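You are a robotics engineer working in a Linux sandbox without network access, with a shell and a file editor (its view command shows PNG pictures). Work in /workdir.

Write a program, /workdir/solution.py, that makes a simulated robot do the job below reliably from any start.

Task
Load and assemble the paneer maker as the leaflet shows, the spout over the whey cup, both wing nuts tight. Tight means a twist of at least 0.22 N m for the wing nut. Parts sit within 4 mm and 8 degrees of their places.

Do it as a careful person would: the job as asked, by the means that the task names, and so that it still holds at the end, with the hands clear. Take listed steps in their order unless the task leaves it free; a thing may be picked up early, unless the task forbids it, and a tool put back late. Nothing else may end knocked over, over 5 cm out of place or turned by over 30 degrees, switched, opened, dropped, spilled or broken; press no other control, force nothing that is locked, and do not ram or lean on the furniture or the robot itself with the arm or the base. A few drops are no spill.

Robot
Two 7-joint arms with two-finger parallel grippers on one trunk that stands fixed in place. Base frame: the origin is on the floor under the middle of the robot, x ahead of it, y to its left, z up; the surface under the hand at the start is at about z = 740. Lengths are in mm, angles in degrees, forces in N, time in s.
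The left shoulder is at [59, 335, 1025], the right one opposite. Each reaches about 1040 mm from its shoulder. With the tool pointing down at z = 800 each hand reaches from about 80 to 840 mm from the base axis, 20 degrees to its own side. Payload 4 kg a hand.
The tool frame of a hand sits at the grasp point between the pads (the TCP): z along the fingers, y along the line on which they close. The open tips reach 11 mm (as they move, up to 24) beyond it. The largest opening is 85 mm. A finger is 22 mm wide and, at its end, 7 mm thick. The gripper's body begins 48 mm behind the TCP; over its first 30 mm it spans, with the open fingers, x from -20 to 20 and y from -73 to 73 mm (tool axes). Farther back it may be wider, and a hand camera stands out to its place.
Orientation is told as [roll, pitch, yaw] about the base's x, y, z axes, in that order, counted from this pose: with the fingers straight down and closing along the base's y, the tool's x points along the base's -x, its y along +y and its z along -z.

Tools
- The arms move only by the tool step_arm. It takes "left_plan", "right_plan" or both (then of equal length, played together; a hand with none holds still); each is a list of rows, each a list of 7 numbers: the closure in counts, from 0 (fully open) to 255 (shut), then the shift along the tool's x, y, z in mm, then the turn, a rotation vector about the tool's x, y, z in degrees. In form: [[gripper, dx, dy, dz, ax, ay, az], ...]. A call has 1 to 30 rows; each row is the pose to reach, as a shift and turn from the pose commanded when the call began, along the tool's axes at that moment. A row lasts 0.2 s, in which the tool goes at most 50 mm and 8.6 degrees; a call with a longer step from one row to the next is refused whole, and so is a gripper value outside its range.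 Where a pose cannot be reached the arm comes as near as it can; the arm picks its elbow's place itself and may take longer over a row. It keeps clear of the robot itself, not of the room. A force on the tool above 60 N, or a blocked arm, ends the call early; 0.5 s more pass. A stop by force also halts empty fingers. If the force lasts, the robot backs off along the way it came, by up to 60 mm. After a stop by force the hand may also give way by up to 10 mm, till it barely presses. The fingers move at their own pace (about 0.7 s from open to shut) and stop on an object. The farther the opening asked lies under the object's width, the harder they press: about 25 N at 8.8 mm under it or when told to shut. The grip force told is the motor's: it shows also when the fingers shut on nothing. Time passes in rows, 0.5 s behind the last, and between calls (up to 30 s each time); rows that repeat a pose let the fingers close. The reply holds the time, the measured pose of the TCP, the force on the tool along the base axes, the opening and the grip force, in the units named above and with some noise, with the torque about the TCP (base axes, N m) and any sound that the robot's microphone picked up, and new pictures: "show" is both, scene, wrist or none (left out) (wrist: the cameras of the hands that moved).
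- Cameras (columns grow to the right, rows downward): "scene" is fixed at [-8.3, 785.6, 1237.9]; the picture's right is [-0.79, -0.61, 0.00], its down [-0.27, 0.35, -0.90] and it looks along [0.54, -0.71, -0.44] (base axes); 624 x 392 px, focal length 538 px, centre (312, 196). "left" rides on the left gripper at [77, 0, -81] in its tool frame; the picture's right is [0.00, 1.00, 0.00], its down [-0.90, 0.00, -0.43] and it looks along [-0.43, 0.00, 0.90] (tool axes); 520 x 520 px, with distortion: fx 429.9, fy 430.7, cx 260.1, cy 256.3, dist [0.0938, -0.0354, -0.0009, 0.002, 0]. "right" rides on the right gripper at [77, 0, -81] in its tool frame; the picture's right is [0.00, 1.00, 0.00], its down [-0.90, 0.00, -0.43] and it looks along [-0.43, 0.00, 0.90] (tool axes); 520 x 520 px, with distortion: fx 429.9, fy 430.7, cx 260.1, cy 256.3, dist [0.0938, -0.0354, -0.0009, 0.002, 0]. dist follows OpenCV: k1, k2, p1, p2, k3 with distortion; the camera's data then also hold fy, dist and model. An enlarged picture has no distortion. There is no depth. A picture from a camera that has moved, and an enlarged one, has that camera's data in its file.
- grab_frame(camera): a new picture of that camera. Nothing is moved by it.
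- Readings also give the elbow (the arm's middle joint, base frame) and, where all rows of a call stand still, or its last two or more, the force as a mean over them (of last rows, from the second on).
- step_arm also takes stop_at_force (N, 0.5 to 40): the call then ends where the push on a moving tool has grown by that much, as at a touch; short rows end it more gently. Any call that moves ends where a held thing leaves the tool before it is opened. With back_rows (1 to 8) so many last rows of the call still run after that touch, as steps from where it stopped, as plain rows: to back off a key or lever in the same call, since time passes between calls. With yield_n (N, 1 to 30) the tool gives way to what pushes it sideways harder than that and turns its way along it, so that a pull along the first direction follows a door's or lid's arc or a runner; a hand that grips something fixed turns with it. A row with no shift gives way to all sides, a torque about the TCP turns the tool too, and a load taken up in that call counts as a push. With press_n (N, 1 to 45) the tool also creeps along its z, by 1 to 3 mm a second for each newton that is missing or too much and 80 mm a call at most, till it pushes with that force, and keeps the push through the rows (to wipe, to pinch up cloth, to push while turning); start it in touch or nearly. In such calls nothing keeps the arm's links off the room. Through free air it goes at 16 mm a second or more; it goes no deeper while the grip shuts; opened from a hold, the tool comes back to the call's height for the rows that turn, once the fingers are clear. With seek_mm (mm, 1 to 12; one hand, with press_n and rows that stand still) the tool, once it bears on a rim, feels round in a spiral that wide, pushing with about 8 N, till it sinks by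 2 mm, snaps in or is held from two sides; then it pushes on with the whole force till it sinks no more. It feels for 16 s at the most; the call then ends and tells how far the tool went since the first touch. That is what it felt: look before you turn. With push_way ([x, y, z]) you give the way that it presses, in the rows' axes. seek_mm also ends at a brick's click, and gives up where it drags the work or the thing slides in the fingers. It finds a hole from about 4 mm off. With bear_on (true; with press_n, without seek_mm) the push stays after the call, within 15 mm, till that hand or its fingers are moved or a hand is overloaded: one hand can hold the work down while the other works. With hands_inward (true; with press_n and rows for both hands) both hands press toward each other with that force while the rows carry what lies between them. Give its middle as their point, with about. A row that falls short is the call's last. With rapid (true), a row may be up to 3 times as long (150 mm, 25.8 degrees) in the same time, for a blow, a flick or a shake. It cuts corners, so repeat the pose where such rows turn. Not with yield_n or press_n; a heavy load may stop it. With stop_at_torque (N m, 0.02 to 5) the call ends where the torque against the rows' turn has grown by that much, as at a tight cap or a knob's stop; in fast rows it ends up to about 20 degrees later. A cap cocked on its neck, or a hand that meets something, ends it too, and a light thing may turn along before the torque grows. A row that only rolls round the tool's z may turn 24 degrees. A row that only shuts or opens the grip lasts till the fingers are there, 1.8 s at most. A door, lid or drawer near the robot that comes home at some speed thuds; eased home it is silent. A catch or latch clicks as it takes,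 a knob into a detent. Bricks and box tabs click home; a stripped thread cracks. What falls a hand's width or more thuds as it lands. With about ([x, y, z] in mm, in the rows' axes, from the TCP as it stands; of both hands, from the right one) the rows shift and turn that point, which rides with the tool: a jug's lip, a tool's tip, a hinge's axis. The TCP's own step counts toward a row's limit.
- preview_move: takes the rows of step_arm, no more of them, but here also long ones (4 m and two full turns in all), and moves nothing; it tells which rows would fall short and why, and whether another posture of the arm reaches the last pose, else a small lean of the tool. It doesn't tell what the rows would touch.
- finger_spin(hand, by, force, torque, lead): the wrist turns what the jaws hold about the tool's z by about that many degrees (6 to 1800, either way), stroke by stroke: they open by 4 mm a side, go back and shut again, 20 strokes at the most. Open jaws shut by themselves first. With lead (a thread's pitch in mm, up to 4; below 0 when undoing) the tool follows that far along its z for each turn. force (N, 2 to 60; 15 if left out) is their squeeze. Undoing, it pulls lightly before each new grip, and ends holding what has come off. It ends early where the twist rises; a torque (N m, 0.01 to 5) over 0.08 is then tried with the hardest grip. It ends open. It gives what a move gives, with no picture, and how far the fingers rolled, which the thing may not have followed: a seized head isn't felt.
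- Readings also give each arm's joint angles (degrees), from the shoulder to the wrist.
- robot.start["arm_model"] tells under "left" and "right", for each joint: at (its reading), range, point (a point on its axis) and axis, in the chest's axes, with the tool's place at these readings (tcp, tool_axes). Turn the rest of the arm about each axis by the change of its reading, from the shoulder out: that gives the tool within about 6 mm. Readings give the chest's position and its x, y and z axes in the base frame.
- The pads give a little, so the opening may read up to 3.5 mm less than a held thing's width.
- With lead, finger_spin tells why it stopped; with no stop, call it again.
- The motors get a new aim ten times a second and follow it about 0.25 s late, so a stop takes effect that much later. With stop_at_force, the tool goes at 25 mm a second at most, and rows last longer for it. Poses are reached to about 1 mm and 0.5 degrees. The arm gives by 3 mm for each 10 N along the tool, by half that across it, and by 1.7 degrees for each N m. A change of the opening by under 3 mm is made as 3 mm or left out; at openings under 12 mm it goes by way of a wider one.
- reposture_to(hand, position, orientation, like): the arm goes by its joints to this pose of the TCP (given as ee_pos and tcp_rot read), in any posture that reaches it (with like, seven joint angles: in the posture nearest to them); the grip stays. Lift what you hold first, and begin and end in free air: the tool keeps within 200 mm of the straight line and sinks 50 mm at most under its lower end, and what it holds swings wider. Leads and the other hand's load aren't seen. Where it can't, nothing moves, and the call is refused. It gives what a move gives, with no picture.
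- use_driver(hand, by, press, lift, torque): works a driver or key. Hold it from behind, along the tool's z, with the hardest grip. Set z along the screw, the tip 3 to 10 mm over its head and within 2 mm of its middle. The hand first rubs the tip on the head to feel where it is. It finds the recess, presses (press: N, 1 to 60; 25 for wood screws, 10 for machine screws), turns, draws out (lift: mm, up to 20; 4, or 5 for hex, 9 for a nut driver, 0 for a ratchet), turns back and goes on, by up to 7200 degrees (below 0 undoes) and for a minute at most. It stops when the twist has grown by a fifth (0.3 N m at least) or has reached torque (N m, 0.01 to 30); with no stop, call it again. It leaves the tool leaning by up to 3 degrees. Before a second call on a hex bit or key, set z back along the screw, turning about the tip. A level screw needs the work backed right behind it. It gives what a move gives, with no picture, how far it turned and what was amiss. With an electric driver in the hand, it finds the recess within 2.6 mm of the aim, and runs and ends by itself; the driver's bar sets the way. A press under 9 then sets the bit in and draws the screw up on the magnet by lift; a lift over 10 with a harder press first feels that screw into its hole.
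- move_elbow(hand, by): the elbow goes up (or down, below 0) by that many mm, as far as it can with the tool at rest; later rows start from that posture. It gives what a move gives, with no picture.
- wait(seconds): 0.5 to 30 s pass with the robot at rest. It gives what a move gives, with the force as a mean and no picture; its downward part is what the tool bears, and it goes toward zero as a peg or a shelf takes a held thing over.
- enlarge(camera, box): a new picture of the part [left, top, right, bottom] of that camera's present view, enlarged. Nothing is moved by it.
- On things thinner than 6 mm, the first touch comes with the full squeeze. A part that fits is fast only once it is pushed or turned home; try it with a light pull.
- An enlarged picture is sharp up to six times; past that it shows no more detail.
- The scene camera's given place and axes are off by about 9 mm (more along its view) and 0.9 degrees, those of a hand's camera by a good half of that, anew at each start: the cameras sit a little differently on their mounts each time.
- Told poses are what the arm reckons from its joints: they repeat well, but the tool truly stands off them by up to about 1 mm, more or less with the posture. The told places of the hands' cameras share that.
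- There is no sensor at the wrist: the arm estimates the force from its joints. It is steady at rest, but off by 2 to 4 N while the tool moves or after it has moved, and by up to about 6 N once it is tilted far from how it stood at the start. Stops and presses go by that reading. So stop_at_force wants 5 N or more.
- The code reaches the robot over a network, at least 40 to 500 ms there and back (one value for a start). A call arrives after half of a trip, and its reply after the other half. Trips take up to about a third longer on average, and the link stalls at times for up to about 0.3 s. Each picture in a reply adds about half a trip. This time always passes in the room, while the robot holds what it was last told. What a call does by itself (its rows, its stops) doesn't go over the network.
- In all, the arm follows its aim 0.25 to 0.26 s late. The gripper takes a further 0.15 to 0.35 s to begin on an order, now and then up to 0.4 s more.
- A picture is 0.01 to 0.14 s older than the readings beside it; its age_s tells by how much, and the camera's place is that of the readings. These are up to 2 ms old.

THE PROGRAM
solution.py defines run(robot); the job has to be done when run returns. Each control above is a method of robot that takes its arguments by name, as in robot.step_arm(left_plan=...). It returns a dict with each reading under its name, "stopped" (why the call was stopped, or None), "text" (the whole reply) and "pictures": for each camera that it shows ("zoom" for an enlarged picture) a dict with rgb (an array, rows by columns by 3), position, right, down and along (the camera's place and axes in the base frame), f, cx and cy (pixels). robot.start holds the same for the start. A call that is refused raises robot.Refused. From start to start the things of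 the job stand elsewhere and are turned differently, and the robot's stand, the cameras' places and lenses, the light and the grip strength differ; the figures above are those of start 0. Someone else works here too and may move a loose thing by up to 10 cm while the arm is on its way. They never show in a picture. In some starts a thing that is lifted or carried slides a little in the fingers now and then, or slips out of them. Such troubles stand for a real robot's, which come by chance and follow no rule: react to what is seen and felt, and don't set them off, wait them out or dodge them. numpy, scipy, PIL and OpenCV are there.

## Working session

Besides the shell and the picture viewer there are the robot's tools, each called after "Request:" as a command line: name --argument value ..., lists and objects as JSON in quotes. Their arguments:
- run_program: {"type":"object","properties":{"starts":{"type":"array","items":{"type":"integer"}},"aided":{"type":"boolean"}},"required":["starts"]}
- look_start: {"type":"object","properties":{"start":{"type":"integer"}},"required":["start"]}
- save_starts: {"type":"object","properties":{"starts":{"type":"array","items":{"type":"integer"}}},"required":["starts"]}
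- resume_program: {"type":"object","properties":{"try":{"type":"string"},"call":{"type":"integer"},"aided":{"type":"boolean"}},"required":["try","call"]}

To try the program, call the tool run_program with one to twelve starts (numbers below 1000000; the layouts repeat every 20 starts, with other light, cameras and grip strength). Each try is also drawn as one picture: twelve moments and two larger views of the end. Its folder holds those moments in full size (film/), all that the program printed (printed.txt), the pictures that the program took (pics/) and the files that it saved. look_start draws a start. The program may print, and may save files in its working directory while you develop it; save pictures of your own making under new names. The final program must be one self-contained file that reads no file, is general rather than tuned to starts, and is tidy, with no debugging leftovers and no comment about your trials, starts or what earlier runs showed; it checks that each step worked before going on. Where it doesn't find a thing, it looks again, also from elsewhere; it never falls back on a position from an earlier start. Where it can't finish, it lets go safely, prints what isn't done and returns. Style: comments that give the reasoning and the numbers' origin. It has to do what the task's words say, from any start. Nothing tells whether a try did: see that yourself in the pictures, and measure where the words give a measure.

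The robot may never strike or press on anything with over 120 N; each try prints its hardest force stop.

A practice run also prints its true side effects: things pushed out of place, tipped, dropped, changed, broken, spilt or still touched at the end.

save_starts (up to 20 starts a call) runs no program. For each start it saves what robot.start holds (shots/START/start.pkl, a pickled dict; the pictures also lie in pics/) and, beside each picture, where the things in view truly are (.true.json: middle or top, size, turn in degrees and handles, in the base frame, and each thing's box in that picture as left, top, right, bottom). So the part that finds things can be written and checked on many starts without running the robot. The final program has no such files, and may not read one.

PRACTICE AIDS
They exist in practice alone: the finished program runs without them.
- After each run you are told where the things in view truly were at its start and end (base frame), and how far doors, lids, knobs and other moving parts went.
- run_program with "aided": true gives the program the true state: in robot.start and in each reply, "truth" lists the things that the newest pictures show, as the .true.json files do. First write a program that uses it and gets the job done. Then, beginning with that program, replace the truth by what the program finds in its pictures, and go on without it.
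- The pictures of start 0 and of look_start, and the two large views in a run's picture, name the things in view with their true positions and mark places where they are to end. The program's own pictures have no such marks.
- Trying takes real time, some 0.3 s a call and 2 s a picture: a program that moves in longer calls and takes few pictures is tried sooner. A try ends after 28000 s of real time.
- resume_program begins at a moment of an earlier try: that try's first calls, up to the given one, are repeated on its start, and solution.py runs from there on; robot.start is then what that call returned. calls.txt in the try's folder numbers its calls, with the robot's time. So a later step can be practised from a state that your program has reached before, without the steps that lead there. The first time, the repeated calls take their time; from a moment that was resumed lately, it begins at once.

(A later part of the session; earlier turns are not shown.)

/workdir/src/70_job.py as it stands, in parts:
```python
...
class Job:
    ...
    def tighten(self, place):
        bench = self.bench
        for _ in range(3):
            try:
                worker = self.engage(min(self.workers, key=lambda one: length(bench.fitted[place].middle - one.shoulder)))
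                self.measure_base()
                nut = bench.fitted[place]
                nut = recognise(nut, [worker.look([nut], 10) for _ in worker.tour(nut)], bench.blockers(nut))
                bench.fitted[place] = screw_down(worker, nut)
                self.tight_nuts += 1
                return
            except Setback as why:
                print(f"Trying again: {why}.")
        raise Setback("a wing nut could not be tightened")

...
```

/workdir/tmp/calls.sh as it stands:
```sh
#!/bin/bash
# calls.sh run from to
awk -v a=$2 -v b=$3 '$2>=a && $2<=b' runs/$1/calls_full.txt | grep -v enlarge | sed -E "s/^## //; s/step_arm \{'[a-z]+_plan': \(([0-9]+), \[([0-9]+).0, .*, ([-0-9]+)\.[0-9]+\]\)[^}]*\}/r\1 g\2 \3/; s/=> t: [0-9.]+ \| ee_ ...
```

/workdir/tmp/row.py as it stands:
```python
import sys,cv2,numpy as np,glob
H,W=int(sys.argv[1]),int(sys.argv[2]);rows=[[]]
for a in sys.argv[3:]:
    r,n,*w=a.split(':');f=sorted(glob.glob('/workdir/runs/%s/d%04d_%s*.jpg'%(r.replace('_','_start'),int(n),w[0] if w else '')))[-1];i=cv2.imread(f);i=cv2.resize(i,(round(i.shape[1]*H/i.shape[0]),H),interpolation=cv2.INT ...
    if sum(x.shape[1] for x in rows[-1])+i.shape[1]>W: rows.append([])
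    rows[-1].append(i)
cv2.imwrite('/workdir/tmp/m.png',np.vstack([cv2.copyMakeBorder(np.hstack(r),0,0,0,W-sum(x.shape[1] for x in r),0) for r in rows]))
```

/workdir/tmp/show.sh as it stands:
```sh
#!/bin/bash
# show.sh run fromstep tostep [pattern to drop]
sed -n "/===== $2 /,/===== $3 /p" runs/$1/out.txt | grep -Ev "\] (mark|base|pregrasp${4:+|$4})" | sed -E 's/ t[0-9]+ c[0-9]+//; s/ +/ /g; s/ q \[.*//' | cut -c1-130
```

View /workdir/tmp/m.png

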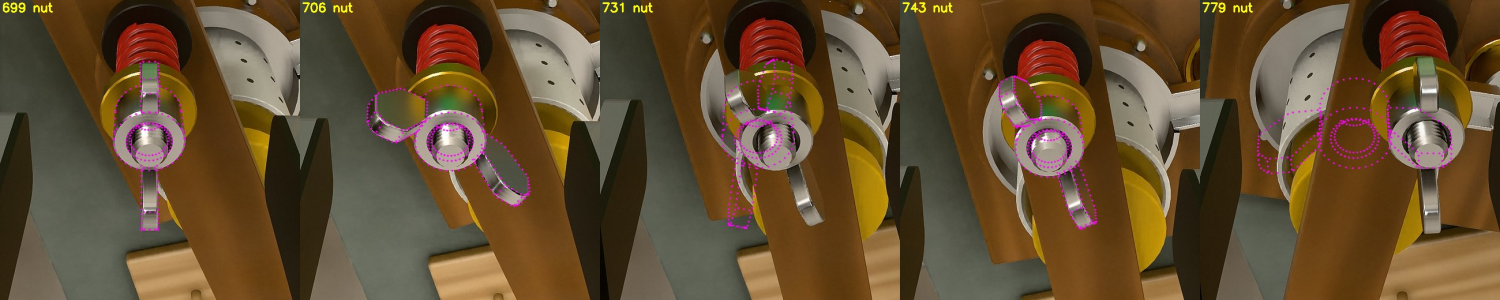

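```bash
cd /workdir; for s in 55 41; do echo == $s; tmp/show.sh 029_start$s 15 17 | sed -E 's/ (moved|miss) \[[^]]*\]//; s/wing nut //' | head -$((s==55?34:44)) | cut -c1-90; done
```

```text
== 55
[460] step ===== 15 wing nut
[464] examine s=0.54 [ 436.5 -397.6 757.7] tilt 90 gap -1.0
[464] plan right cost 1.6 ASIDE side H [-0. -8.5 22.93] lean 90 tilts 21 22 sweep 6.0
[469] grip left 0.0 w 11.2 g 21.1 F [-0.5 1. 8. ]
[473] hold s=0.61 d [1.39 2.47 1.6 ] r [0.17 5.63 1.96]
[475] lower (0, 0) left 0.0 of 2 F [0.5 1.2 1.1] 
[482] examine s=0.55 [ 472. -197.6 757.5] tilt 87 gap -0.7
[482] plan right cost 8.7 direct H [-3.04 -0. 27.02] lean 45 tilts 46 45 sweep 3.0
[488] grip left 0.0 w 39.5 g 36.3 F [1.1 0.9 1.7]
[494] hold s=0.55 d [0.48 0.19 0.01] r [-0.15 -1.59 0.4 ]
[494] goal s= 0.57 d(tool) [-0.05 0.35 -0.35]
[496] lower (0, 0) left 0.0 of 9.0 F [1.7 0.4 2.9] 
[505] inspect s=0.61 off [-0. 0.13 -0.48] tilt 0.0
[505] step ===== 16 wing nut
[509] examine s=0.53 [ 418.4 -270.6 748.1] tilt 83 gap -0.6
[509] plan right cost 3.4 ASIDE side H [ 7. -8.5 26.93] lean 90 tilts 22 22 sweep 6.0
[514] grip left 0.0 w 11.2 g 23.2 F [-1.1 0.5 2.2]
Trying again: the is not in the fingers.
[529] survey [ 419. -270. 798.]
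 s=0.27 [ 590.3 -427.5 753.6] tilt 127 gap -4.9
[533] examine s=0.05 [ 592. -426.7 755.5] tilt 125 gap -4.1
Trying again: the is not where it seemed to be.
[545] survey [ 590. -427. 754.]
[557] survey [ 566. -305. 751.]
 s=0.23 [ 372.8 -163.4 757.1] tilt 73 gap 6.9
[561] examine s=0.08 [ 366.9 -127.1 747.9] tilt 137 gap -1.5
Trying again: the is not where it seemed to be.
[573] survey [ 373. -163. 757.]
 s=0.30 [574.8 -47.1 800.5] tilt 123 gap 2.3
[577] examine s=0.23 [576.2 -42. 791.6] tilt 97 gap -1.8
[577] plan right cost 5.1 ASIDE side H [ 4.4 -8.5 26.24] lean 90 tilts 10 8 sweep 6.0
[582] grip left 0.0 w 5.5 g 0.1 F [-0.4 1.1 0.3]
Trying again: the jaws closed to 6 mm, which is not the wing nut.
[589] examine s=0.15 [576.7 -41.3 793.5] tilt 97 gap -1.7
== 41
[473] step ===== 15 wing nut
[477] examine s=0.30 [ 622.5 -213. 753.9] tilt 115 gap 1.9
[477] plan right cost 15.9 direct H [-7.2 -0. 16.98] lean 90 tilts 25 90 sweep 4.0
[482] grip left 0.0 w 28.4 g 0.0 F [-0.3 -2.8 -0.1]
Trying again: the jaws closed to 28 mm, which is not the wing nut.
[489] examine s=0.52 [ 454.4 -128.2 756.9] tilt 91 gap -0.7
[489] plan right cost 0.4 ASIDE side H [-0.3 -8.5 19.91] lean 90 tilts 7 12 sweep 6.0
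[494] grip left 0.0 w 17.2 g 23.7 F [ 0. -1.6 0.4]
[497] hold s=0.59 d [-0.13 -0.23 -0. ] r [-0.06 -0.57 -0.04]
[499] lower (0, 0) left 0.0 of 2 F [ 0.1 -1.1 0.6] 
[506] examine s=0.57 [423.9 -96.6 756.6] tilt 89 gap -1.2
[506] plan right cost 11.2 direct H [-4.22 -0. 22.21] lean 60 tilts 33 60 sweep 4.0
[511] grip left 0.0 w 39.6 g 23.8 F [-1.1 -2.7 1. ]
[517] hold s=0.48 d [-0.42 0.26 -0.01] r [-0.18 0.32 0.39]
[517] goal s= 0.62 d(tool) [-0.03 0.32 -0.39]
[519] lower (0, 0) left 0.0 of 9.0 F [-4.7 -1.7 3. ] 
[528] inspect s=0.65 off [-0.19 0.05 -0.03] tilt 0.0
[528] step ===== 16 wing nut
[532] examine s=0.58 [ 620.6 -210.6 747.2] tilt 127 gap -0.3
[532] plan right cost 7.7 ANYHOW side H [-0.9 -8.5 26.85] lean 90 tilts 24 24 sweep 5.0
[537] grip left 0.0 w 11.6 g 15.6 F [ 1.8 -1.7 1.7]
[543] hold s=0.61 d [-4.11 3.18 4.99] r [ -0.9 -11.91 -2.26]
[545] lower (0, 0) left 0.0 of 2 F [ 0.5 -2. 1. ] 
[556] examine s=0.56 [ 468.4 -281.1 757.6] tilt 91 gap 0.0
[556] plan right cost 4.0 ASIDE side H [-7.58 -8.5 19.83] lean 90 tilts 37 2 sweep 6.0
[561] grip left 0.0 w 11.2 g 16.5 F [ 0.8 -3.1 2.6]
Trying again: the is not in the fingers.
[576] survey [ 460. -275. 870.]
 s=0.44 [ 436.3 -347.2 747.1] tilt 92 gap -0.8
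[580] examine s=0.56 [ 436. -347.1 747.1] tilt 94 gap -0.8
[580] plan right cost 4.3 ASIDE side H [-1.78 -8.5 26.62] lean 90 tilts 5 2 sweep 6.0
[585] grip left 0.0 w 11.9 g 19.9 F [ 0.3 -2.4 1.4]
Trying again: the is not in the fingers.
[599] survey [ 437. -346. 788.]
 s=0.20 [ 440.3 -350. 753. ] tilt 15 gap 1.5
[612] survey [418. 61. 846.]
 s=0.27 [405.3 6.2 768.1] tilt 97 gap -2.2
[622] examine s=0.23 [408.1 -2.9 765.4] tilt 95 gap -2.4
[622] plan right cost 8.6 ASIDE side H [-8.78 -8.5 26.62] lean 90 tilts 19 2 sweep 4.0
[632] examine s=0.31 [407.3 -0.2 759. ] tilt 95 gap -8.7
Trying again: there is no way to take the wing nut.
[645] survey [465. 348. 745.]
 s=0.15 [407.3 -0.2 759. ] tilt 95 gap -8.7
[657] survey [465. 498. 743.]
```

```bash
cd /workdir; for d in runs/02[89]_start*; do grep -A3 -E "plan .*(side H|H \[ *[-0-9.]+ +-8.5 )" $d/out.txt | grep -v pregrasp | sed -E 's/ t[0-9]+ c[0-9]+//; s/ +/ /g; s/plan.* H//; s/lean 90 //; s/grip left 0.0//; s/miss.*//; s/hold wing nut s=[.0-9]+//; s/Trying again.*/LOST/; s/^--$//' | tr '\n' ' ' | sed -E "s/(LOST|r \[[^]]*\]) /\1\n/g" | sed -E "s/^ *(.)/${d:5:3}_${d: -2} \1/; s/\[[0-9]+\]  w/w/" ; done | cut -c1-150; tmp/calls.sh 029_start55 513 517;  tmp/calls.sh 029_start41 560 564; python3 tmp/row.py 330 1400 029_55:473:hold 029_41:497:hold 029_41:543:hold 029_55:512
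```

```text
028_26 [362]  [ 7.9 -8.5 26.85] tilts 13 10 sweep 6.0 w 11.1 g 10.6  [371]  d [-1.29 2.54 1.57] r [-0.64 -1.72 0.95]
028_32 [315]  [ 7. -8.5 26.93] tilts 27 0 sweep 4.0 w 11.2 g 21.1  [324]  d [-0.52 2.03 -0.23] r [ 1.53 0.17 -1.52]
028_36 [385]  [ 7. -8.5 22.93] tilts 19 0 sweep 6.0 w 15.6 g 32.5  [395]  d [-1.69 0.92 -3.63] r [-0.27 11.84 4.22]
028_37 [353]  [ 7.3 -8.5 19.91] tilts 9 10 sweep 6.0 w 15.2 g 27.3  [363]  d [-0.14 1.19 4.79] r [ 0.21 16.65 1.93]
028_37 [422]  [ 7. -8.5 26.93] tilts 28 0 sweep 4.0 w 11.2 g 17.7  [431]  d [-1.07 2.58 -0.87] r [-0.29 1.52 -0.47]
029_41 [489]  [-0.3 -8.5 19.91] tilts 7 12 sweep 6.0 w 17.2 g 23.7  [497]  d [-0.13 -0.23 -0. ] r [-0.06 -0.57 -0.04]
029_41 [532]  [-0.9 -8.5 26.85] tilts 24 24 sweep 5.0 w 11.6 g 15.6  [543]  d [-4.11 3.18 4.99] r [ -0.9 -11.91 -2.26]
029_41 [556]  [-7.58 -8.5 19.83] tilts 37 2 sweep 6.0 w 11.2 g 16.5  LOST
029_41 [580]  [-1.78 -8.5 26.62] tilts 5 2 sweep 6.0 w 11.9 g 19.9  LOST
029_41 [622]  [-8.78 -8.5 26.62] tilts 19 2 sweep 4.0 [627] base right s=0.49 [418.45 61.01 740. ] moved [-0.41 0.56 0. ] 0.16 [627] mark s=0.38 moved
029_45 [616]  [ 6.1 -8.5 26.85] tilts 13 13 sweep 5.0 w 11.2 g 20.6  [625]  d [ 1.47 2.08 -1.69] r [ 0.65 8.31 -1.23]
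029_45 [634]  [-0.3 -8.5 19.91] tilts 8 12 sweep 6.0 w 16.8 g 38.9  [643]  d [ 0.36 -0.04 0.02] r [-0.06 0.76 -0.27]
029_46 [583]  [ 0.56 -8.5 22.89] tilts 27 12 sweep 6.0 w 11.2 g 32.2  [591]  d [1.21 2.86 2.14] r [-0.84 1.46 2.37]
029_46 [637]  [ 0.9 -8.5 26.85] tilts 13 12 sweep 6.0 w 11.2 g 35.9  [645]  d [ 0.16 2.71 -0.39] r [-0.29 -2.93 -1.15]
029_47 [526]  [ 7.3 -8.5 19.91] tilts 8 32 sweep 6.0 w 14.4 g 33.3  [534]  d [0.17 0.15 0. ] r [ 0.03 -0.08 0.01]
029_47 [569]  [ 0.56 -8.5 22.89] tilts 28 12 sweep 6.0 w 15.8 g 39.2  [577]  d [-0.61 0.04 -0.01] r [-0.16 -0.04 0.29]
029_52 [485]  [ 0.56 -8.5 22.89] tilts 26 12 sweep 6.0 w 16.5 g 37.3  [494]  d [-0.26 0.19 -0.01] r [ 0.06 -0.71 0.28]
029_55 [464]  [-0. -8.5 22.93] tilts 21 22 sweep 6.0 w 11.2 g 21.1  [473]  d [1.39 2.47 1.6 ] r [0.17 5.63 1.96]
029_55 [509]  [ 7. -8.5 26.93] tilts 22 22 sweep 6.0 w 11.2 g 23.2  LOST
029_55 [577]  [ 4.4 -8.5 26.24] tilts 10 8 sweep 6.0 w 5.5 g 0.1  LOST
029_56 [494]  [ 7.58 -8.5 19.83] tilts 37 2 sweep 6.0 w 11.2 g 20.1  [502]  d [-2.43 2.75 1.43] r [ 0.16 17.54 0.32]
029_56 [537]  [ 8.09 -8.5 22.74] tilts 38 2 sweep 6.0 w 10.9 g 28.0  [546]  d [-0.55 2.29 -3.29] r [-0.74 12.54 -0.43]
029_57 [467]  [-6.42 -8.5 19.83] tilts 2 2 sweep 6.0 w 15.5 g 40.0  [476]  d [-1.35 0.76 12.33] r [-0.48 12.91 2.15]
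029_57 [485]  [-1.78 -8.5 26.62] tilts 14 14 sweep 5.0 w 11.5 g 44.0  [493]  d [-1.48 1.68 1.5 ] r [ 2.85 6.37 -1.03]
029_57 [502]  [ 8.09 -8.5 22.74] tilts 22 22 sweep 6.0 w 11.2 g 31.9  [510]  d [-0.42 1.81 -0.88] r [-0.03 10.5 1.9 ]
029_57 [521]  [ 0.58 -8.5 19.83] tilts 4 2 sweep 6.0 w 17.7 g 43.6  [529]  d [-0. -0.29 0. ] r [-0.13 -0.8 0.03]
029_57 [564]  [ 0.58 -8.5 19.83] tilts 2 2 sweep 6.0 w 18.0 g 43.7  [572]  d [ 0.06 -0.32 0. ] r [ 0.13 -0.55 -0.1 ]
029_58 [530]  [ 7.3 -8.5 19.91] tilts 8 32 sweep 6.0 w 15.2 g 20.2  [538]  d [-1.43 1.36 -0.34] r [-0.15 0.31 -0.67]
029_58 [573]  [-5.4 -8.5 22.51] tilts 12 8 sweep 6.0 w 16.0 g 18.3  [582]  d [0.37 0.13 7.66] r [0.59 7.9 2.13]
029_58 [591]  [ 7.3 -8.5 19.91] tilts 7 32 sweep 6.0 w 15.6 g 18.4  [599]  d [4.08 0.4 7.7 ] r [ 0.12 19.67 1.09]
029_58 [611]  [ 1.78 -8.5 26.62] tilts 14 14 sweep 5.0 w 12.5 g 21.9  [619]  d [-0.23 1.15 1.89] r [ 0.28 -1.46 -1.57]
029_58 [628]  [ 0.56 -8.5 22.89] tilts 28 12 sweep 6.0 w 10.6 g 21.2  [636]  d [0.96 2.26 0.73] r [-0.8 2.62 1.21]
513 r15 g170 0  [412.2 -269.5 775.6] F [1.3 0.4 2.6] T [0.06 0.33 0.2] w 28.0 g 0.1 
514 r1 g239 0  [411.8 -269.7 775.6] F [-1.1 0.5 2.2] T [-0.03 0.17 0.23] w 11.2 g 23.2 
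515 r6 g239 0  [412.4 -269.8 817.8] F [0.2 0.2 -1.1] T [-0.09 0.12 -0.07] w 11.2 g 0.0 
516 r13 g239 18  [412.6 -269.1 825.4] F [0.7 0.3 0.1] T [-0.05 0.06 -0.13] w 5.2 g 0.0 stopped in row 1 (right hand) the held thin
517 r10 g239 23  [418.8 -189.2 1076.4] F [1.9 0.6 0.5] T [0.03 0.3 0.02] w 5.2 g 0.1 heard thud thud thud
560 r14 g170 -0  [470.1 -274.8 777.3] F [-0.8 -1.8 3.9] T [0.3 -0.15 0.2] w 28.7 g 0.1 
561 r1 g239 0  [470.4 -274.5 777.8] F [0.8 -3.1 2.6] T [0.58 -0.07 -0.21] w 11.2 g 16.5 
562 r6 g239 0  [470.4 -274.8 820.3] F [1.9 -3.5 0.2] T [0.35 0.11 -0.41] w 11.2 g 16.6 
563 r23 g239 -138  [462.9 -269.6 890.4] F [0.8 -3.5 3.3] T [0.7 -0.05 0.01] w 5.0 g 0.0 heard thud stopped in row 6 (right hand) t
564 r7 g239 -21  [525.3 -327.9 1076.0] F [-0.5 -2.1 1.0] T [0.32 -0.07 0.11] w 5.0 g 0.0 
```

View /workdir/tmp/m.png

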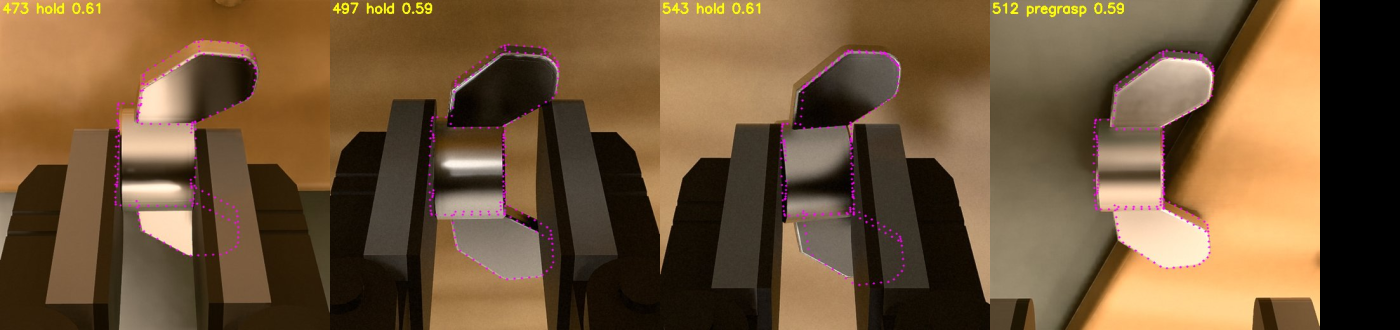

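```bash
cd /workdir && wc -l src/*.py && cat src/00_head.py src/05_shapes.py src/07_parts.py
```

```text
    98 src/00_head.py
   239 src/05_shapes.py
    93 src/07_parts.py
   176 src/10_view.py
   137 src/15_search.py
   211 src/20_arm.py
   126 src/30_calib.py
   165 src/40_bench.py
   142 src/50_plan.py
   261 src/60_worker.py
    83 src/65_nuts.py
   323 src/70_job.py
  2054 total
"""Load and assemble the paneer maker."""
import collections
import contextlib
import copy
import functools
import itertools

import cv2
import numpy as np
from scipy.optimize import least_squares
from scipy.spatial.transform import Rotation

# ---------------------------------------------------------------- poses
# Poses are 4 x 4 matrices; lengths are in mm and angles in degrees.

EX, EY, EZ = np.eye(3)


class Setback(Exception):
    """A step did not work out; the caller looks again and has another go."""


class Lost(Setback):
    """A part has gone from where it was last known to be."""

    def __init__(self, why, part):
        super().__init__(why)
        self.part = part


def trace(what, values):
    pass


def unit(v):
    v = np.asarray(v, float)
    return v / np.maximum(np.linalg.norm(v, axis=-1, keepdims=True), 1e-9)


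def length(v):
    return float(np.linalg.norm(v))


def angle_between(a, b):
    return float(np.degrees(np.arccos(np.clip(unit(a) @ unit(b), -1, 1))))


def shift(*xyz):
    pose = np.eye(4)
    pose[:3, 3] = np.ravel(xyz)
    return pose


def turn(vector):
    """The pose that turns by a rotation vector."""
    pose = np.eye(4)
    pose[:3, :3] = cv2.Rodrigues(np.radians(np.asarray(vector, float)))[0]
    return pose


def turn_vector(pose):
    return Rotation.from_matrix(pose[..., :3, :3]).as_rotvec(degrees=True)


def inverse(pose):
    return np.linalg.inv(pose)


def carry(pose, points):
    """Points of a pose's own frame, told in the outer frame."""
    return np.asarray(points, float) @ pose[:3, :3].T + pose[:3, 3]


def swing(a, b):
    """The shortest rotation vector that takes direction a to direction b."""
    return unit(np.cross(a, b)) * angle_between(a, b)


def turned_about(point, vector):
    return shift(point) @ turn(vector) @ shift(-np.asarray(point, float))


def heading(v):
    return float(np.degrees(np.arctan2(v[1], v[0])))


def level(degrees):
    """The level unit vectors with these headings."""
    a = np.radians(degrees)
    return np.stack([np.cos(a), np.sin(a), np.zeros_like(a)], -1)


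def tilt_of(pose):
    return angle_between(pose[:3, 2], EZ)


FINGERS_DOWN = np.diag([-1.0, 1.0, -1.0, 1.0])


# ---------------------------------------------------------------- solids
# A solid tells its edges as seen from an eye, which lines of sight it blocks, how far points
# are from it, and points on its skin.

GRAZE = 0.35      # a line of sight may cut this deep into a solid and still count as free
FAR = 25.0        # gaps wider than this are of no concern


class Tube:
    """A cylinder along z, hollow if it has a bore, with bevelled rims."""

    def __init__(self, radius, low, high, bore=0.0, bevel=0.0, bore_bevel=0.0, at=(0, 0)):
        self.radius, self.low, self.high, self.bore = radius, low, high, bore
        self.at = np.array([*at, 0.0])
        self.slack = GRAZE + max(bevel, bore_bevel) / 2
        self.side = (low + bevel, high - bevel)
        rims = []     # radius, height, and the slopes (0: outward, 90: upward) of the faces that meet there
        for z, up in ((high, 1), (low, -1)):
            rims += ([(radius - bevel, z, 90 * up, 45 * up), (radius, z - up * bevel, 45 * up, 0)]
                     if bevel else [(radius, z, 90 * up, 0)])
            if bore:
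                rims += ([(bore + bore_bevel, z, 90 * up, 135 * up), (bore, z - up * bore_bevel, 135 * up, 180)]
                         if bore_bevel else [(bore, z, 90 * up, 180)])
        self.rims = np.array(rims, float)

    def edges(self, eye, step, outline_only):
        eye = eye - self.at
        out = level(np.linspace(0, 360, max(10, int(6.3 * self.radius / step)), endpoint=False))
        r, z, *slopes = self.rims.T[:, :, None, None]
        points = r * out + z * EZ
        one, other = (((np.cos(s) * out + np.sin(s) * EZ) * (eye - points)).sum(-1) > 0 for s in np.radians(slopes))
        facing = one ^ other if outline_only else one | other
        points, ways = points[facing], np.broadcast_to(np.cross(EZ, out), points.shape)[facing]
        if length(eye[:2]) > 1.5 * self.radius:       # the two outlines of the side
            aside = np.degrees(np.arccos(self.radius / length(eye[:2])))
            heights = np.arange(self.side[0] + step / 2, self.side[1], step * length(eye) / length(eye[:2]))
            sides = (self.radius * level(heading(eye) + np.array([[aside], [-aside]]))
                     + heights[:, None] * EZ).reshape(-1, 3)
            points, ways = np.vstack([points, sides]), np.vstack([ways, np.tile(EZ, (len(sides), 1))])
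        return points + self.at, ways

    def blocks(self, points, eye):
        start, ray = points - self.at, eye - points + 1e-9
        ends = (np.array([[self.low + self.slack], [self.high - self.slack]]) - start[:, 2]) / ray[:, 2]
        a, b = (ray[:, :2] ** 2).sum(1), (start[:, :2] * ray[:, :2]).sum(1)
        c = (start[:, :2] ** 2).sum(1)
        half = np.sqrt(np.maximum(b * b - a * (c - (self.radius - self.slack) ** 2), 0))
        enter = np.maximum(np.maximum(ends.min(0), (-b - half) / a), 0)
        leave = np.minimum(np.minimum(ends.max(0), (-b + half) / a), 1)
        widest = np.maximum(*[a * t * t + 2 * b * t + c for t in (enter, leave)])
        return (enter < leave) & (widest > (self.bore + self.slack) ** 2 * bool(self.bore))

    def distance(self, points):
        r = np.hypot(points[..., 0] - self.at[0], points[..., 1] - self.at[1])
        out = np.maximum(r - self.radius, self.bore - r) if self.bore else r - self.radius
        up = np.maximum(self.low - points[..., 2], points[..., 2] - self.high)
        return np.where((out > 0) & (up > 0), np.hypot(out, up), np.maximum(out, up))

    def skin(self):
        step = max(4.0, self.radius / 4)
        rings = [(self.radius, z) for z in spaced(self.low, self.high, step)]
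        rings += [(r, z) for r in spaced(self.bore, self.radius, 2 * step)[:-1] for z in (self.low, self.high)]
        return np.vstack([r * level(np.linspace(0, 360, max(8, int(6.3 * r / step)), endpoint=False)) + z * EZ
                          for r, z in rings]) + self.at


def spaced(a, b, step):
    """Evenly spaced values or points from a to b, at most a step apart."""
    return np.linspace(a, b, int(np.ceil(length(np.subtract(b, a)) / step)) + 1)


class Prism:
    """A convex outline (anticlockwise) drawn out along z, then put at a pose."""

    def __init__(self, outline, low, high, pose=np.eye(4)):
        count = len(outline)
        below, above = (carry(pose, np.column_stack([outline, np.full(count, z)])) for z in (low, high))
        self.corners = np.vstack([below, above])
        up = pose[:3, 2]
        self.normals = np.vstack([unit(np.cross(np.roll(below, -1, 0) - below, up)), -up, up])
        self.limits = (self.normals * np.vstack([below, below[0], above[0]])).sum(1)
        self.lines = []      # the two ends of each edge, and the two faces that meet there
        for i in range(count):
            j = (i + 1) % count
            self.lines += [(below[i], below[j], i, count), (above[i], above[j], i, count + 1),
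                           (below[j], above[j], i, j)]
        self.samples = {}

    def edges(self, eye, step, outline_only):
        if step not in self.samples:
            rows = []
            for a, b, *faces in self.lines:
                marks = spaced(a, b, step)
                rows += [(*point, *unit(b - a), *faces) for point in (marks[1:] + marks[:-1]) / 2]
            self.samples[step] = np.array(rows)
        rows = self.samples[step]
        one, other = (self.normals @ eye > self.limits)[rows[:, 6:].astype(int)].T
        rows = rows[one ^ other if outline_only else one | other]
        return rows[:, :3], rows[:, 3:6]

    def blocks(self, points, eye):
        rate = (eye - points) @ self.normals.T + 1e-9
        crossing = (self.limits - GRAZE - points @ self.normals.T) / rate
        return np.where(rate < 0, crossing, 0).max(1) < np.where(rate > 0, crossing, 1).min(1)

    def distance(self, points):
        return (points @ self.normals.T - self.limits).max(-1)

    def skin(self):
        step = max(2.0, np.ptp(self.corners, axis=0).max() / 16)
        return np.vstack([spaced(a, b, step) for a, b, *_ in self.lines])


def box(x, y, z, pose=np.eye(4)):
    (x0, x1), (y0, y1) = sorted(x), sorted(y)
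    return Prism([(x0, y0), (x1, y0), (x1, y1), (x0, y1)], *sorted(z), pose)


class Shape:
    """A rigid thing made of solids."""

    def __init__(self, *solids, outline_only=False):
        self.solids, self.outline_only = solids, outline_only

    def skin(self):
        return np.vstack([solid.skin() for solid in self.solids])

    def middle(self):
        return (self.skin.min(0) + self.skin.max(0)) / 2

    def half_size(self):
        return self.skin.max(0) - self.middle

    def radius(self):
        return np.linalg.norm(self.skin - self.middle, axis=1).max()

    def step(self):
        """The spacing of edge points: 1 mm on a washer, 6 mm on the base."""
        return self.radius ** 0.75 / 7

    def edges(self, eye):
        """Points on the edges that the eye sees, and the edges' directions."""
        away = eye - self.middle       # to save time, eyes within a few degrees see the same edges
        return self.edges_from(*np.round(unit(away) * 16).tolist(), round(4 * np.log(length(away))))

    @functools.lru_cache(5000)
    def edges_from(self, x, y, z, far):
        eye = self.middle + unit([x, y, z]) * np.exp(far / 4)
        points, ways = map(np.vstack, zip(*[solid.edges(eye, self.step, self.outline_only) for solid in self.solids]))
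        free = ~self.blocks(points, eye)
        return points[free].astype(np.float32), ways[free].astype(np.float32)

    def blocks(self, points, eye):
        return np.any([solid.blocks(points, eye) for solid in self.solids], 0)

    def distance(self, points):
        return np.min([solid.distance(points) for solid in self.solids], 0)

    def nearest(self, points):
        points = points[(np.abs(points - self.middle) < self.half_size + FAR).all(1)]
        return self.distance(points).min() if len(points) else FAR


class Thing:
    """A shape at a pose. The score tells how well pictures bear it out, from 0 to 1."""

    def __init__(self, shape, pose, score=0.0):
        self.shape, self.pose, self.score = shape, pose, score

    @property
    def middle(self):
        return carry(self.pose, self.shape.middle)

    @property
    def skin(self):
        return carry(self.pose, self.shape.skin)

    def distance(self, points):
        return self.shape.distance(carry(inverse(self.pose), points))

    def blocks(self, points, eye):
        back = inverse(self.pose)
        return self.shape.blocks(carry(back, points), carry(back, eye))

    def gap(self, others):
        """The least distance to other things; below zero where they stick in each other."""
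        least, middle = FAR, self.middle
        for other in others:
            if length(middle - other.middle) < self.shape.radius + other.shape.radius + FAR:
                relative = inverse(other.pose) @ self.pose
                least = min(least, other.shape.nearest(carry(relative, self.shape.skin)),
                            self.shape.nearest(carry(inverse(relative), other.shape.skin)))
        return least


# ---------------------------------------------------------------- the hand's shape (tool frame)

# The told place of a hand's camera (axes: right, down, along).
MOUNT = shift(77, 0, -81) @ turn(-25.5 * EY) @ turn(90 * EZ)

# The pieces of a finger: half their width, and their outline as (out from the pad's face, back from the tip).
PAD = 11, [(0, 0), (7.2, 0), (7.2, 38), (0, 38)]
BRACKET = 7.5, [(0, 4), (11.5, 5), (13.5, 9), (13.5, 38), (0, 38)]
KNUCKLE = 19.5, [(2, 36), (16, 36), (35, 42), (35, 70), (2, 70)]


def tip_reach(opening):
    """How far the tips stand beyond the TCP: the fingers swing on 57 mm links."""
    return np.sqrt(57.15 ** 2 - (opening / 2 - 5.5) ** 2) - 32.85


def finger_pair(piece, opening, sweep=0.0):
    half_width, outline = piece
    pose = shift(0, opening / 2, tip_reach(opening)) @ turn(90 * EZ) @ turn(-90 * EX)
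    return [Prism([(out + sweep * (out > 0), back) for out, back in outline], -half_width, half_width,
                  turn(side * EZ) @ pose) for side in (0, 180)]


@functools.cache
def fingers(opening, sweep=0.0):
    """The fingers, with the room that each sweeps in opening further."""
    return Shape(*finger_pair(PAD, opening, sweep), *finger_pair(BRACKET, opening, sweep))


@functools.cache
def hand_body(opening):
    return Shape(*finger_pair(KNUCKLE, opening),
                 box((-20, 20), (-74, 74), (-100, -46)),        # palm
                 Tube(40, -140, -80), Tube(48, -360, -135),     # housing, wrist
                 box((-16, 16), (-16, 16), (-28, 3), MOUNT),    # camera
                 box((30, 75), (-10, 10), (-125, -90)),         # its holder
                 box((30, 88), (-47, 47), (-170, -135)),        # the block behind it
                 box((-59, -30), (-19, 19), (-120, -70)))       # the box on the other side


# ---------------------------------------------------------------- the paneer maker
# Sizes as measured on the parts. Each has its origin in the middle of its underside, z up.

TABLE, BOARD_THICKNESS = 740.0, 10.0
SLAB_TOP, PEDESTAL_TOP, SHOULDER_TOP, POST_TOP = 20.0, 50.0, 138.0, 212.0
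PEDESTAL_AT, RING_AT = np.array([0.0, 25.0]), np.array([0.0, -58.0])
POSTS_AT = np.array([[80.0, 25.0], [-80.0, 25.0]])
PINS_AT = 49.8 * level([45, 135, 225, 315])[:, :2]      # round the dish
DISH_FLOOR, THREAD = 3.5, 27.0      # the floor's thickness, and the length of a post's thread
HUB_RADIUS = 7.7
WING = np.array([(7.3, 3), (14, 3.8), (19.8, 11.5), (19.3, 17.6), (17.2, 19.7), (12.6, 19.4), (7.3, 11)])


def leaning(*rings):
    """Orientations of a round part: for each (tilt, count), so many directions of that tilt."""
    return [turn(tilt * way) for tilt, count in rings for way in level(np.arange(count) * 360 / count)]


def headed(headings, firsts=(np.eye(4),)):
    return [turn(a * EZ) @ first for first in firsts for a in headings]


ALL_ROUND = np.array(headed(np.arange(0, 360, 7.5)))
EITHER_WAY = np.array(headed((0, 180)))
ONE_WAY = np.array(headed((0,)))


class Kind(Shape):
    """A kind of thing. rests: the orientations in which it is laid out, flat or propped on a board's edge.
    spills: those that it can have after a fall. twins: the turns after which it looks the same."""

    def __init__(self, name, count, colour, solids, rests, spills=(), twins=ALL_ROUND, either_end_up=False):
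        super().__init__(*solids, outline_only=colour == "red")
        self.name, self.count, self.colour, self.rests, self.spills = name, count, colour, rests, list(spills)
        self.twins, self.either_end_up = twins, either_end_up


BASE = Kind("base", 1, "wood",
            [box((-105, 105), (-95, 95), (0, SLAB_TOP)),
             Tube(53.8, SLAB_TOP, PEDESTAL_TOP, bevel=0.6, at=PEDESTAL_AT),
             Tube(25.5, SLAB_TOP, SLAB_TOP + 6, bore=22.6, at=RING_AT),
             *[Tube(2.6, PEDESTAL_TOP, PEDESTAL_TOP + 8.5, at=PEDESTAL_AT + at) for at in PINS_AT],
             *[Tube(7, SLAB_TOP, SHOULDER_TOP, at=at) for at in POSTS_AT],
             *[Tube(4, SHOULDER_TOP, POST_TOP, bevel=1, at=at) for at in POSTS_AT]],
            headed(range(0, 360, 5)))
CURD_BOARD = Kind("curd board", 1, "green", [box((-140, 140), (-125, 125), (0, BOARD_THICKNESS))],
                  headed(range(-24, 25, 3)))
SPRING_BOARD = Kind("spring board", 1, "wood",
                    [*CURD_BOARD.solids, *[Tube(3.3, BOARD_THICKNESS, 22, at=(-100, y)) for y in (30, 85)]],
                    CURD_BOARD.rests)
CUP = Kind("whey cup", 1, "steel", [Tube(20.5, 0.5, 24.5, bore=18.9), Tube(20, 0, 2)],
           leaning((0, 1), (18, 8)), leaning((40, 12), (90, 24), (180, 1)))
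DISH = Kind("drip dish", 1, "steel",
            [Tube(46, 0, 15.5, bore=43.4), Tube(43.4, 0, DISH_FLOOR), box((-8, 8), (-68, -45), (0, DISH_FLOOR)),
             box((-9.8, -8), (-68, -45), (0, 11)), box((8, 9.8), (-68, -45), (0, 11))],
            headed(range(0, 360, 12), leaning((0, 1), (12, 4))), headed(range(0, 360, 12), leaning((24, 6))), ONE_WAY)
DISC = Kind("drain disc", 2, "blue", [Tube(26.8, 0, 8)],
            leaning((0, 1), (18, 8)), leaning((40, 12), (65, 16)), either_end_up=True)
CAKE = Kind("cake of curd", 2, "white", [Tube(25.7, 0, 15.5)],
            DISC.rests, leaning((40, 12), (65, 16), (90, 13)), either_end_up=True)
HOOP = Kind("cheese hoop", 1, "white", [Tube(31, 0, 62, bore=27.9, bore_bevel=0.9)],
            leaning((0, 1), (10, 6), (20, 12)), leaning((75, 24), (90, 25)), either_end_up=True)
FOLLOWER = Kind("follower", 1, "yellow", [Tube(26.8, 0, 8, bevel=0.6), Tube(13, 8, 26), Tube(24.8, 26, 36, bevel=0.6)],
                HOOP.rests, leaning((40, 12), (90, 24), (180, 1)))
BAR = Kind("press bar", 1, "wood",
           [box((-100, 100), (-16, 16), (0, 14)), *[Tube(4.95, 0, 14, at=(x, 0)) for x, _ in POSTS_AT]],
           headed(range(0, 180, 4)), headed(range(0, 360, 4), [turn(8 * EY), turn(20 * EY), turn(90 * EX)]),
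           EITHER_WAY, either_end_up=True)
SEAT = Kind("spring seat", 2, "black", [Tube(13, 0, 8, bore=4.6, bore_bevel=0.8)],
            leaning((0, 1), (25, 8), (42, 12), (60, 16)), leaning((90, 9)), either_end_up=True)
SPRING = Kind("press spring", 2, "red", [Tube(8.3, 0, 30, bevel=1.3)],
              leaning((0, 1), (25, 6), (65, 12), (90, 15)), either_end_up=True)
WASHER = Kind("thick washer", 2, "brass", [Tube(11.5, 0, 5, bore=4.6, bore_bevel=0.5)],
              SEAT.rests, SEAT.spills, either_end_up=True)
NUT = Kind("wing nut", 2, "steel",
           [Tube(HUB_RADIUS, 0, 11.5, bore=4.2, bore_bevel=0.8),
            *[Prism(WING, -1.8, 1.8, side @ turn(90 * EX)) for side in EITHER_WAY]],
           headed(range(0, 180, 12)) + headed(range(0, 360, 12), [turn(90 * EX)]),
           headed(range(0, 180, 15), leaning((25, 6)))
           + headed(range(0, 360, 15), [tilt @ turn(90 * EX) for tilt in leaning((25, 6))] + [turn(45 * EX)]),
           EITHER_WAY)
LAID_OUT = {CURD_BOARD: [DISH, HOOP, FOLLOWER, DISC, CAKE], SPRING_BOARD: [BAR, CUP, SPRING, SEAT, WASHER, NUT]}
PARTS = LAID_OUT[CURD_BOARD] + LAID_OUT[SPRING_BOARD]

RING = Shape(Tube(25.5, 0, 6, bore=22.6))
PINS = Shape(*[Tube(2.6, 0, 8.5, at=at) for at in PINS_AT])
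SPOUT = Shape(*DISH.solids[2:])
POST_TIP = Shape(Tube(4, -THREAD, 0, bevel=1))
LEAFLET = Shape(box((-222, 222), (0, 312), (-3, 0)))
WALL = Shape(box((-1500, 1500), (-500, 0), (0, 2500)))
TABLE_TOP = Thing(Shape(box((0, 1500), (-1500, 1500), (-50, 0))), shift(0, 0, TABLE))
```

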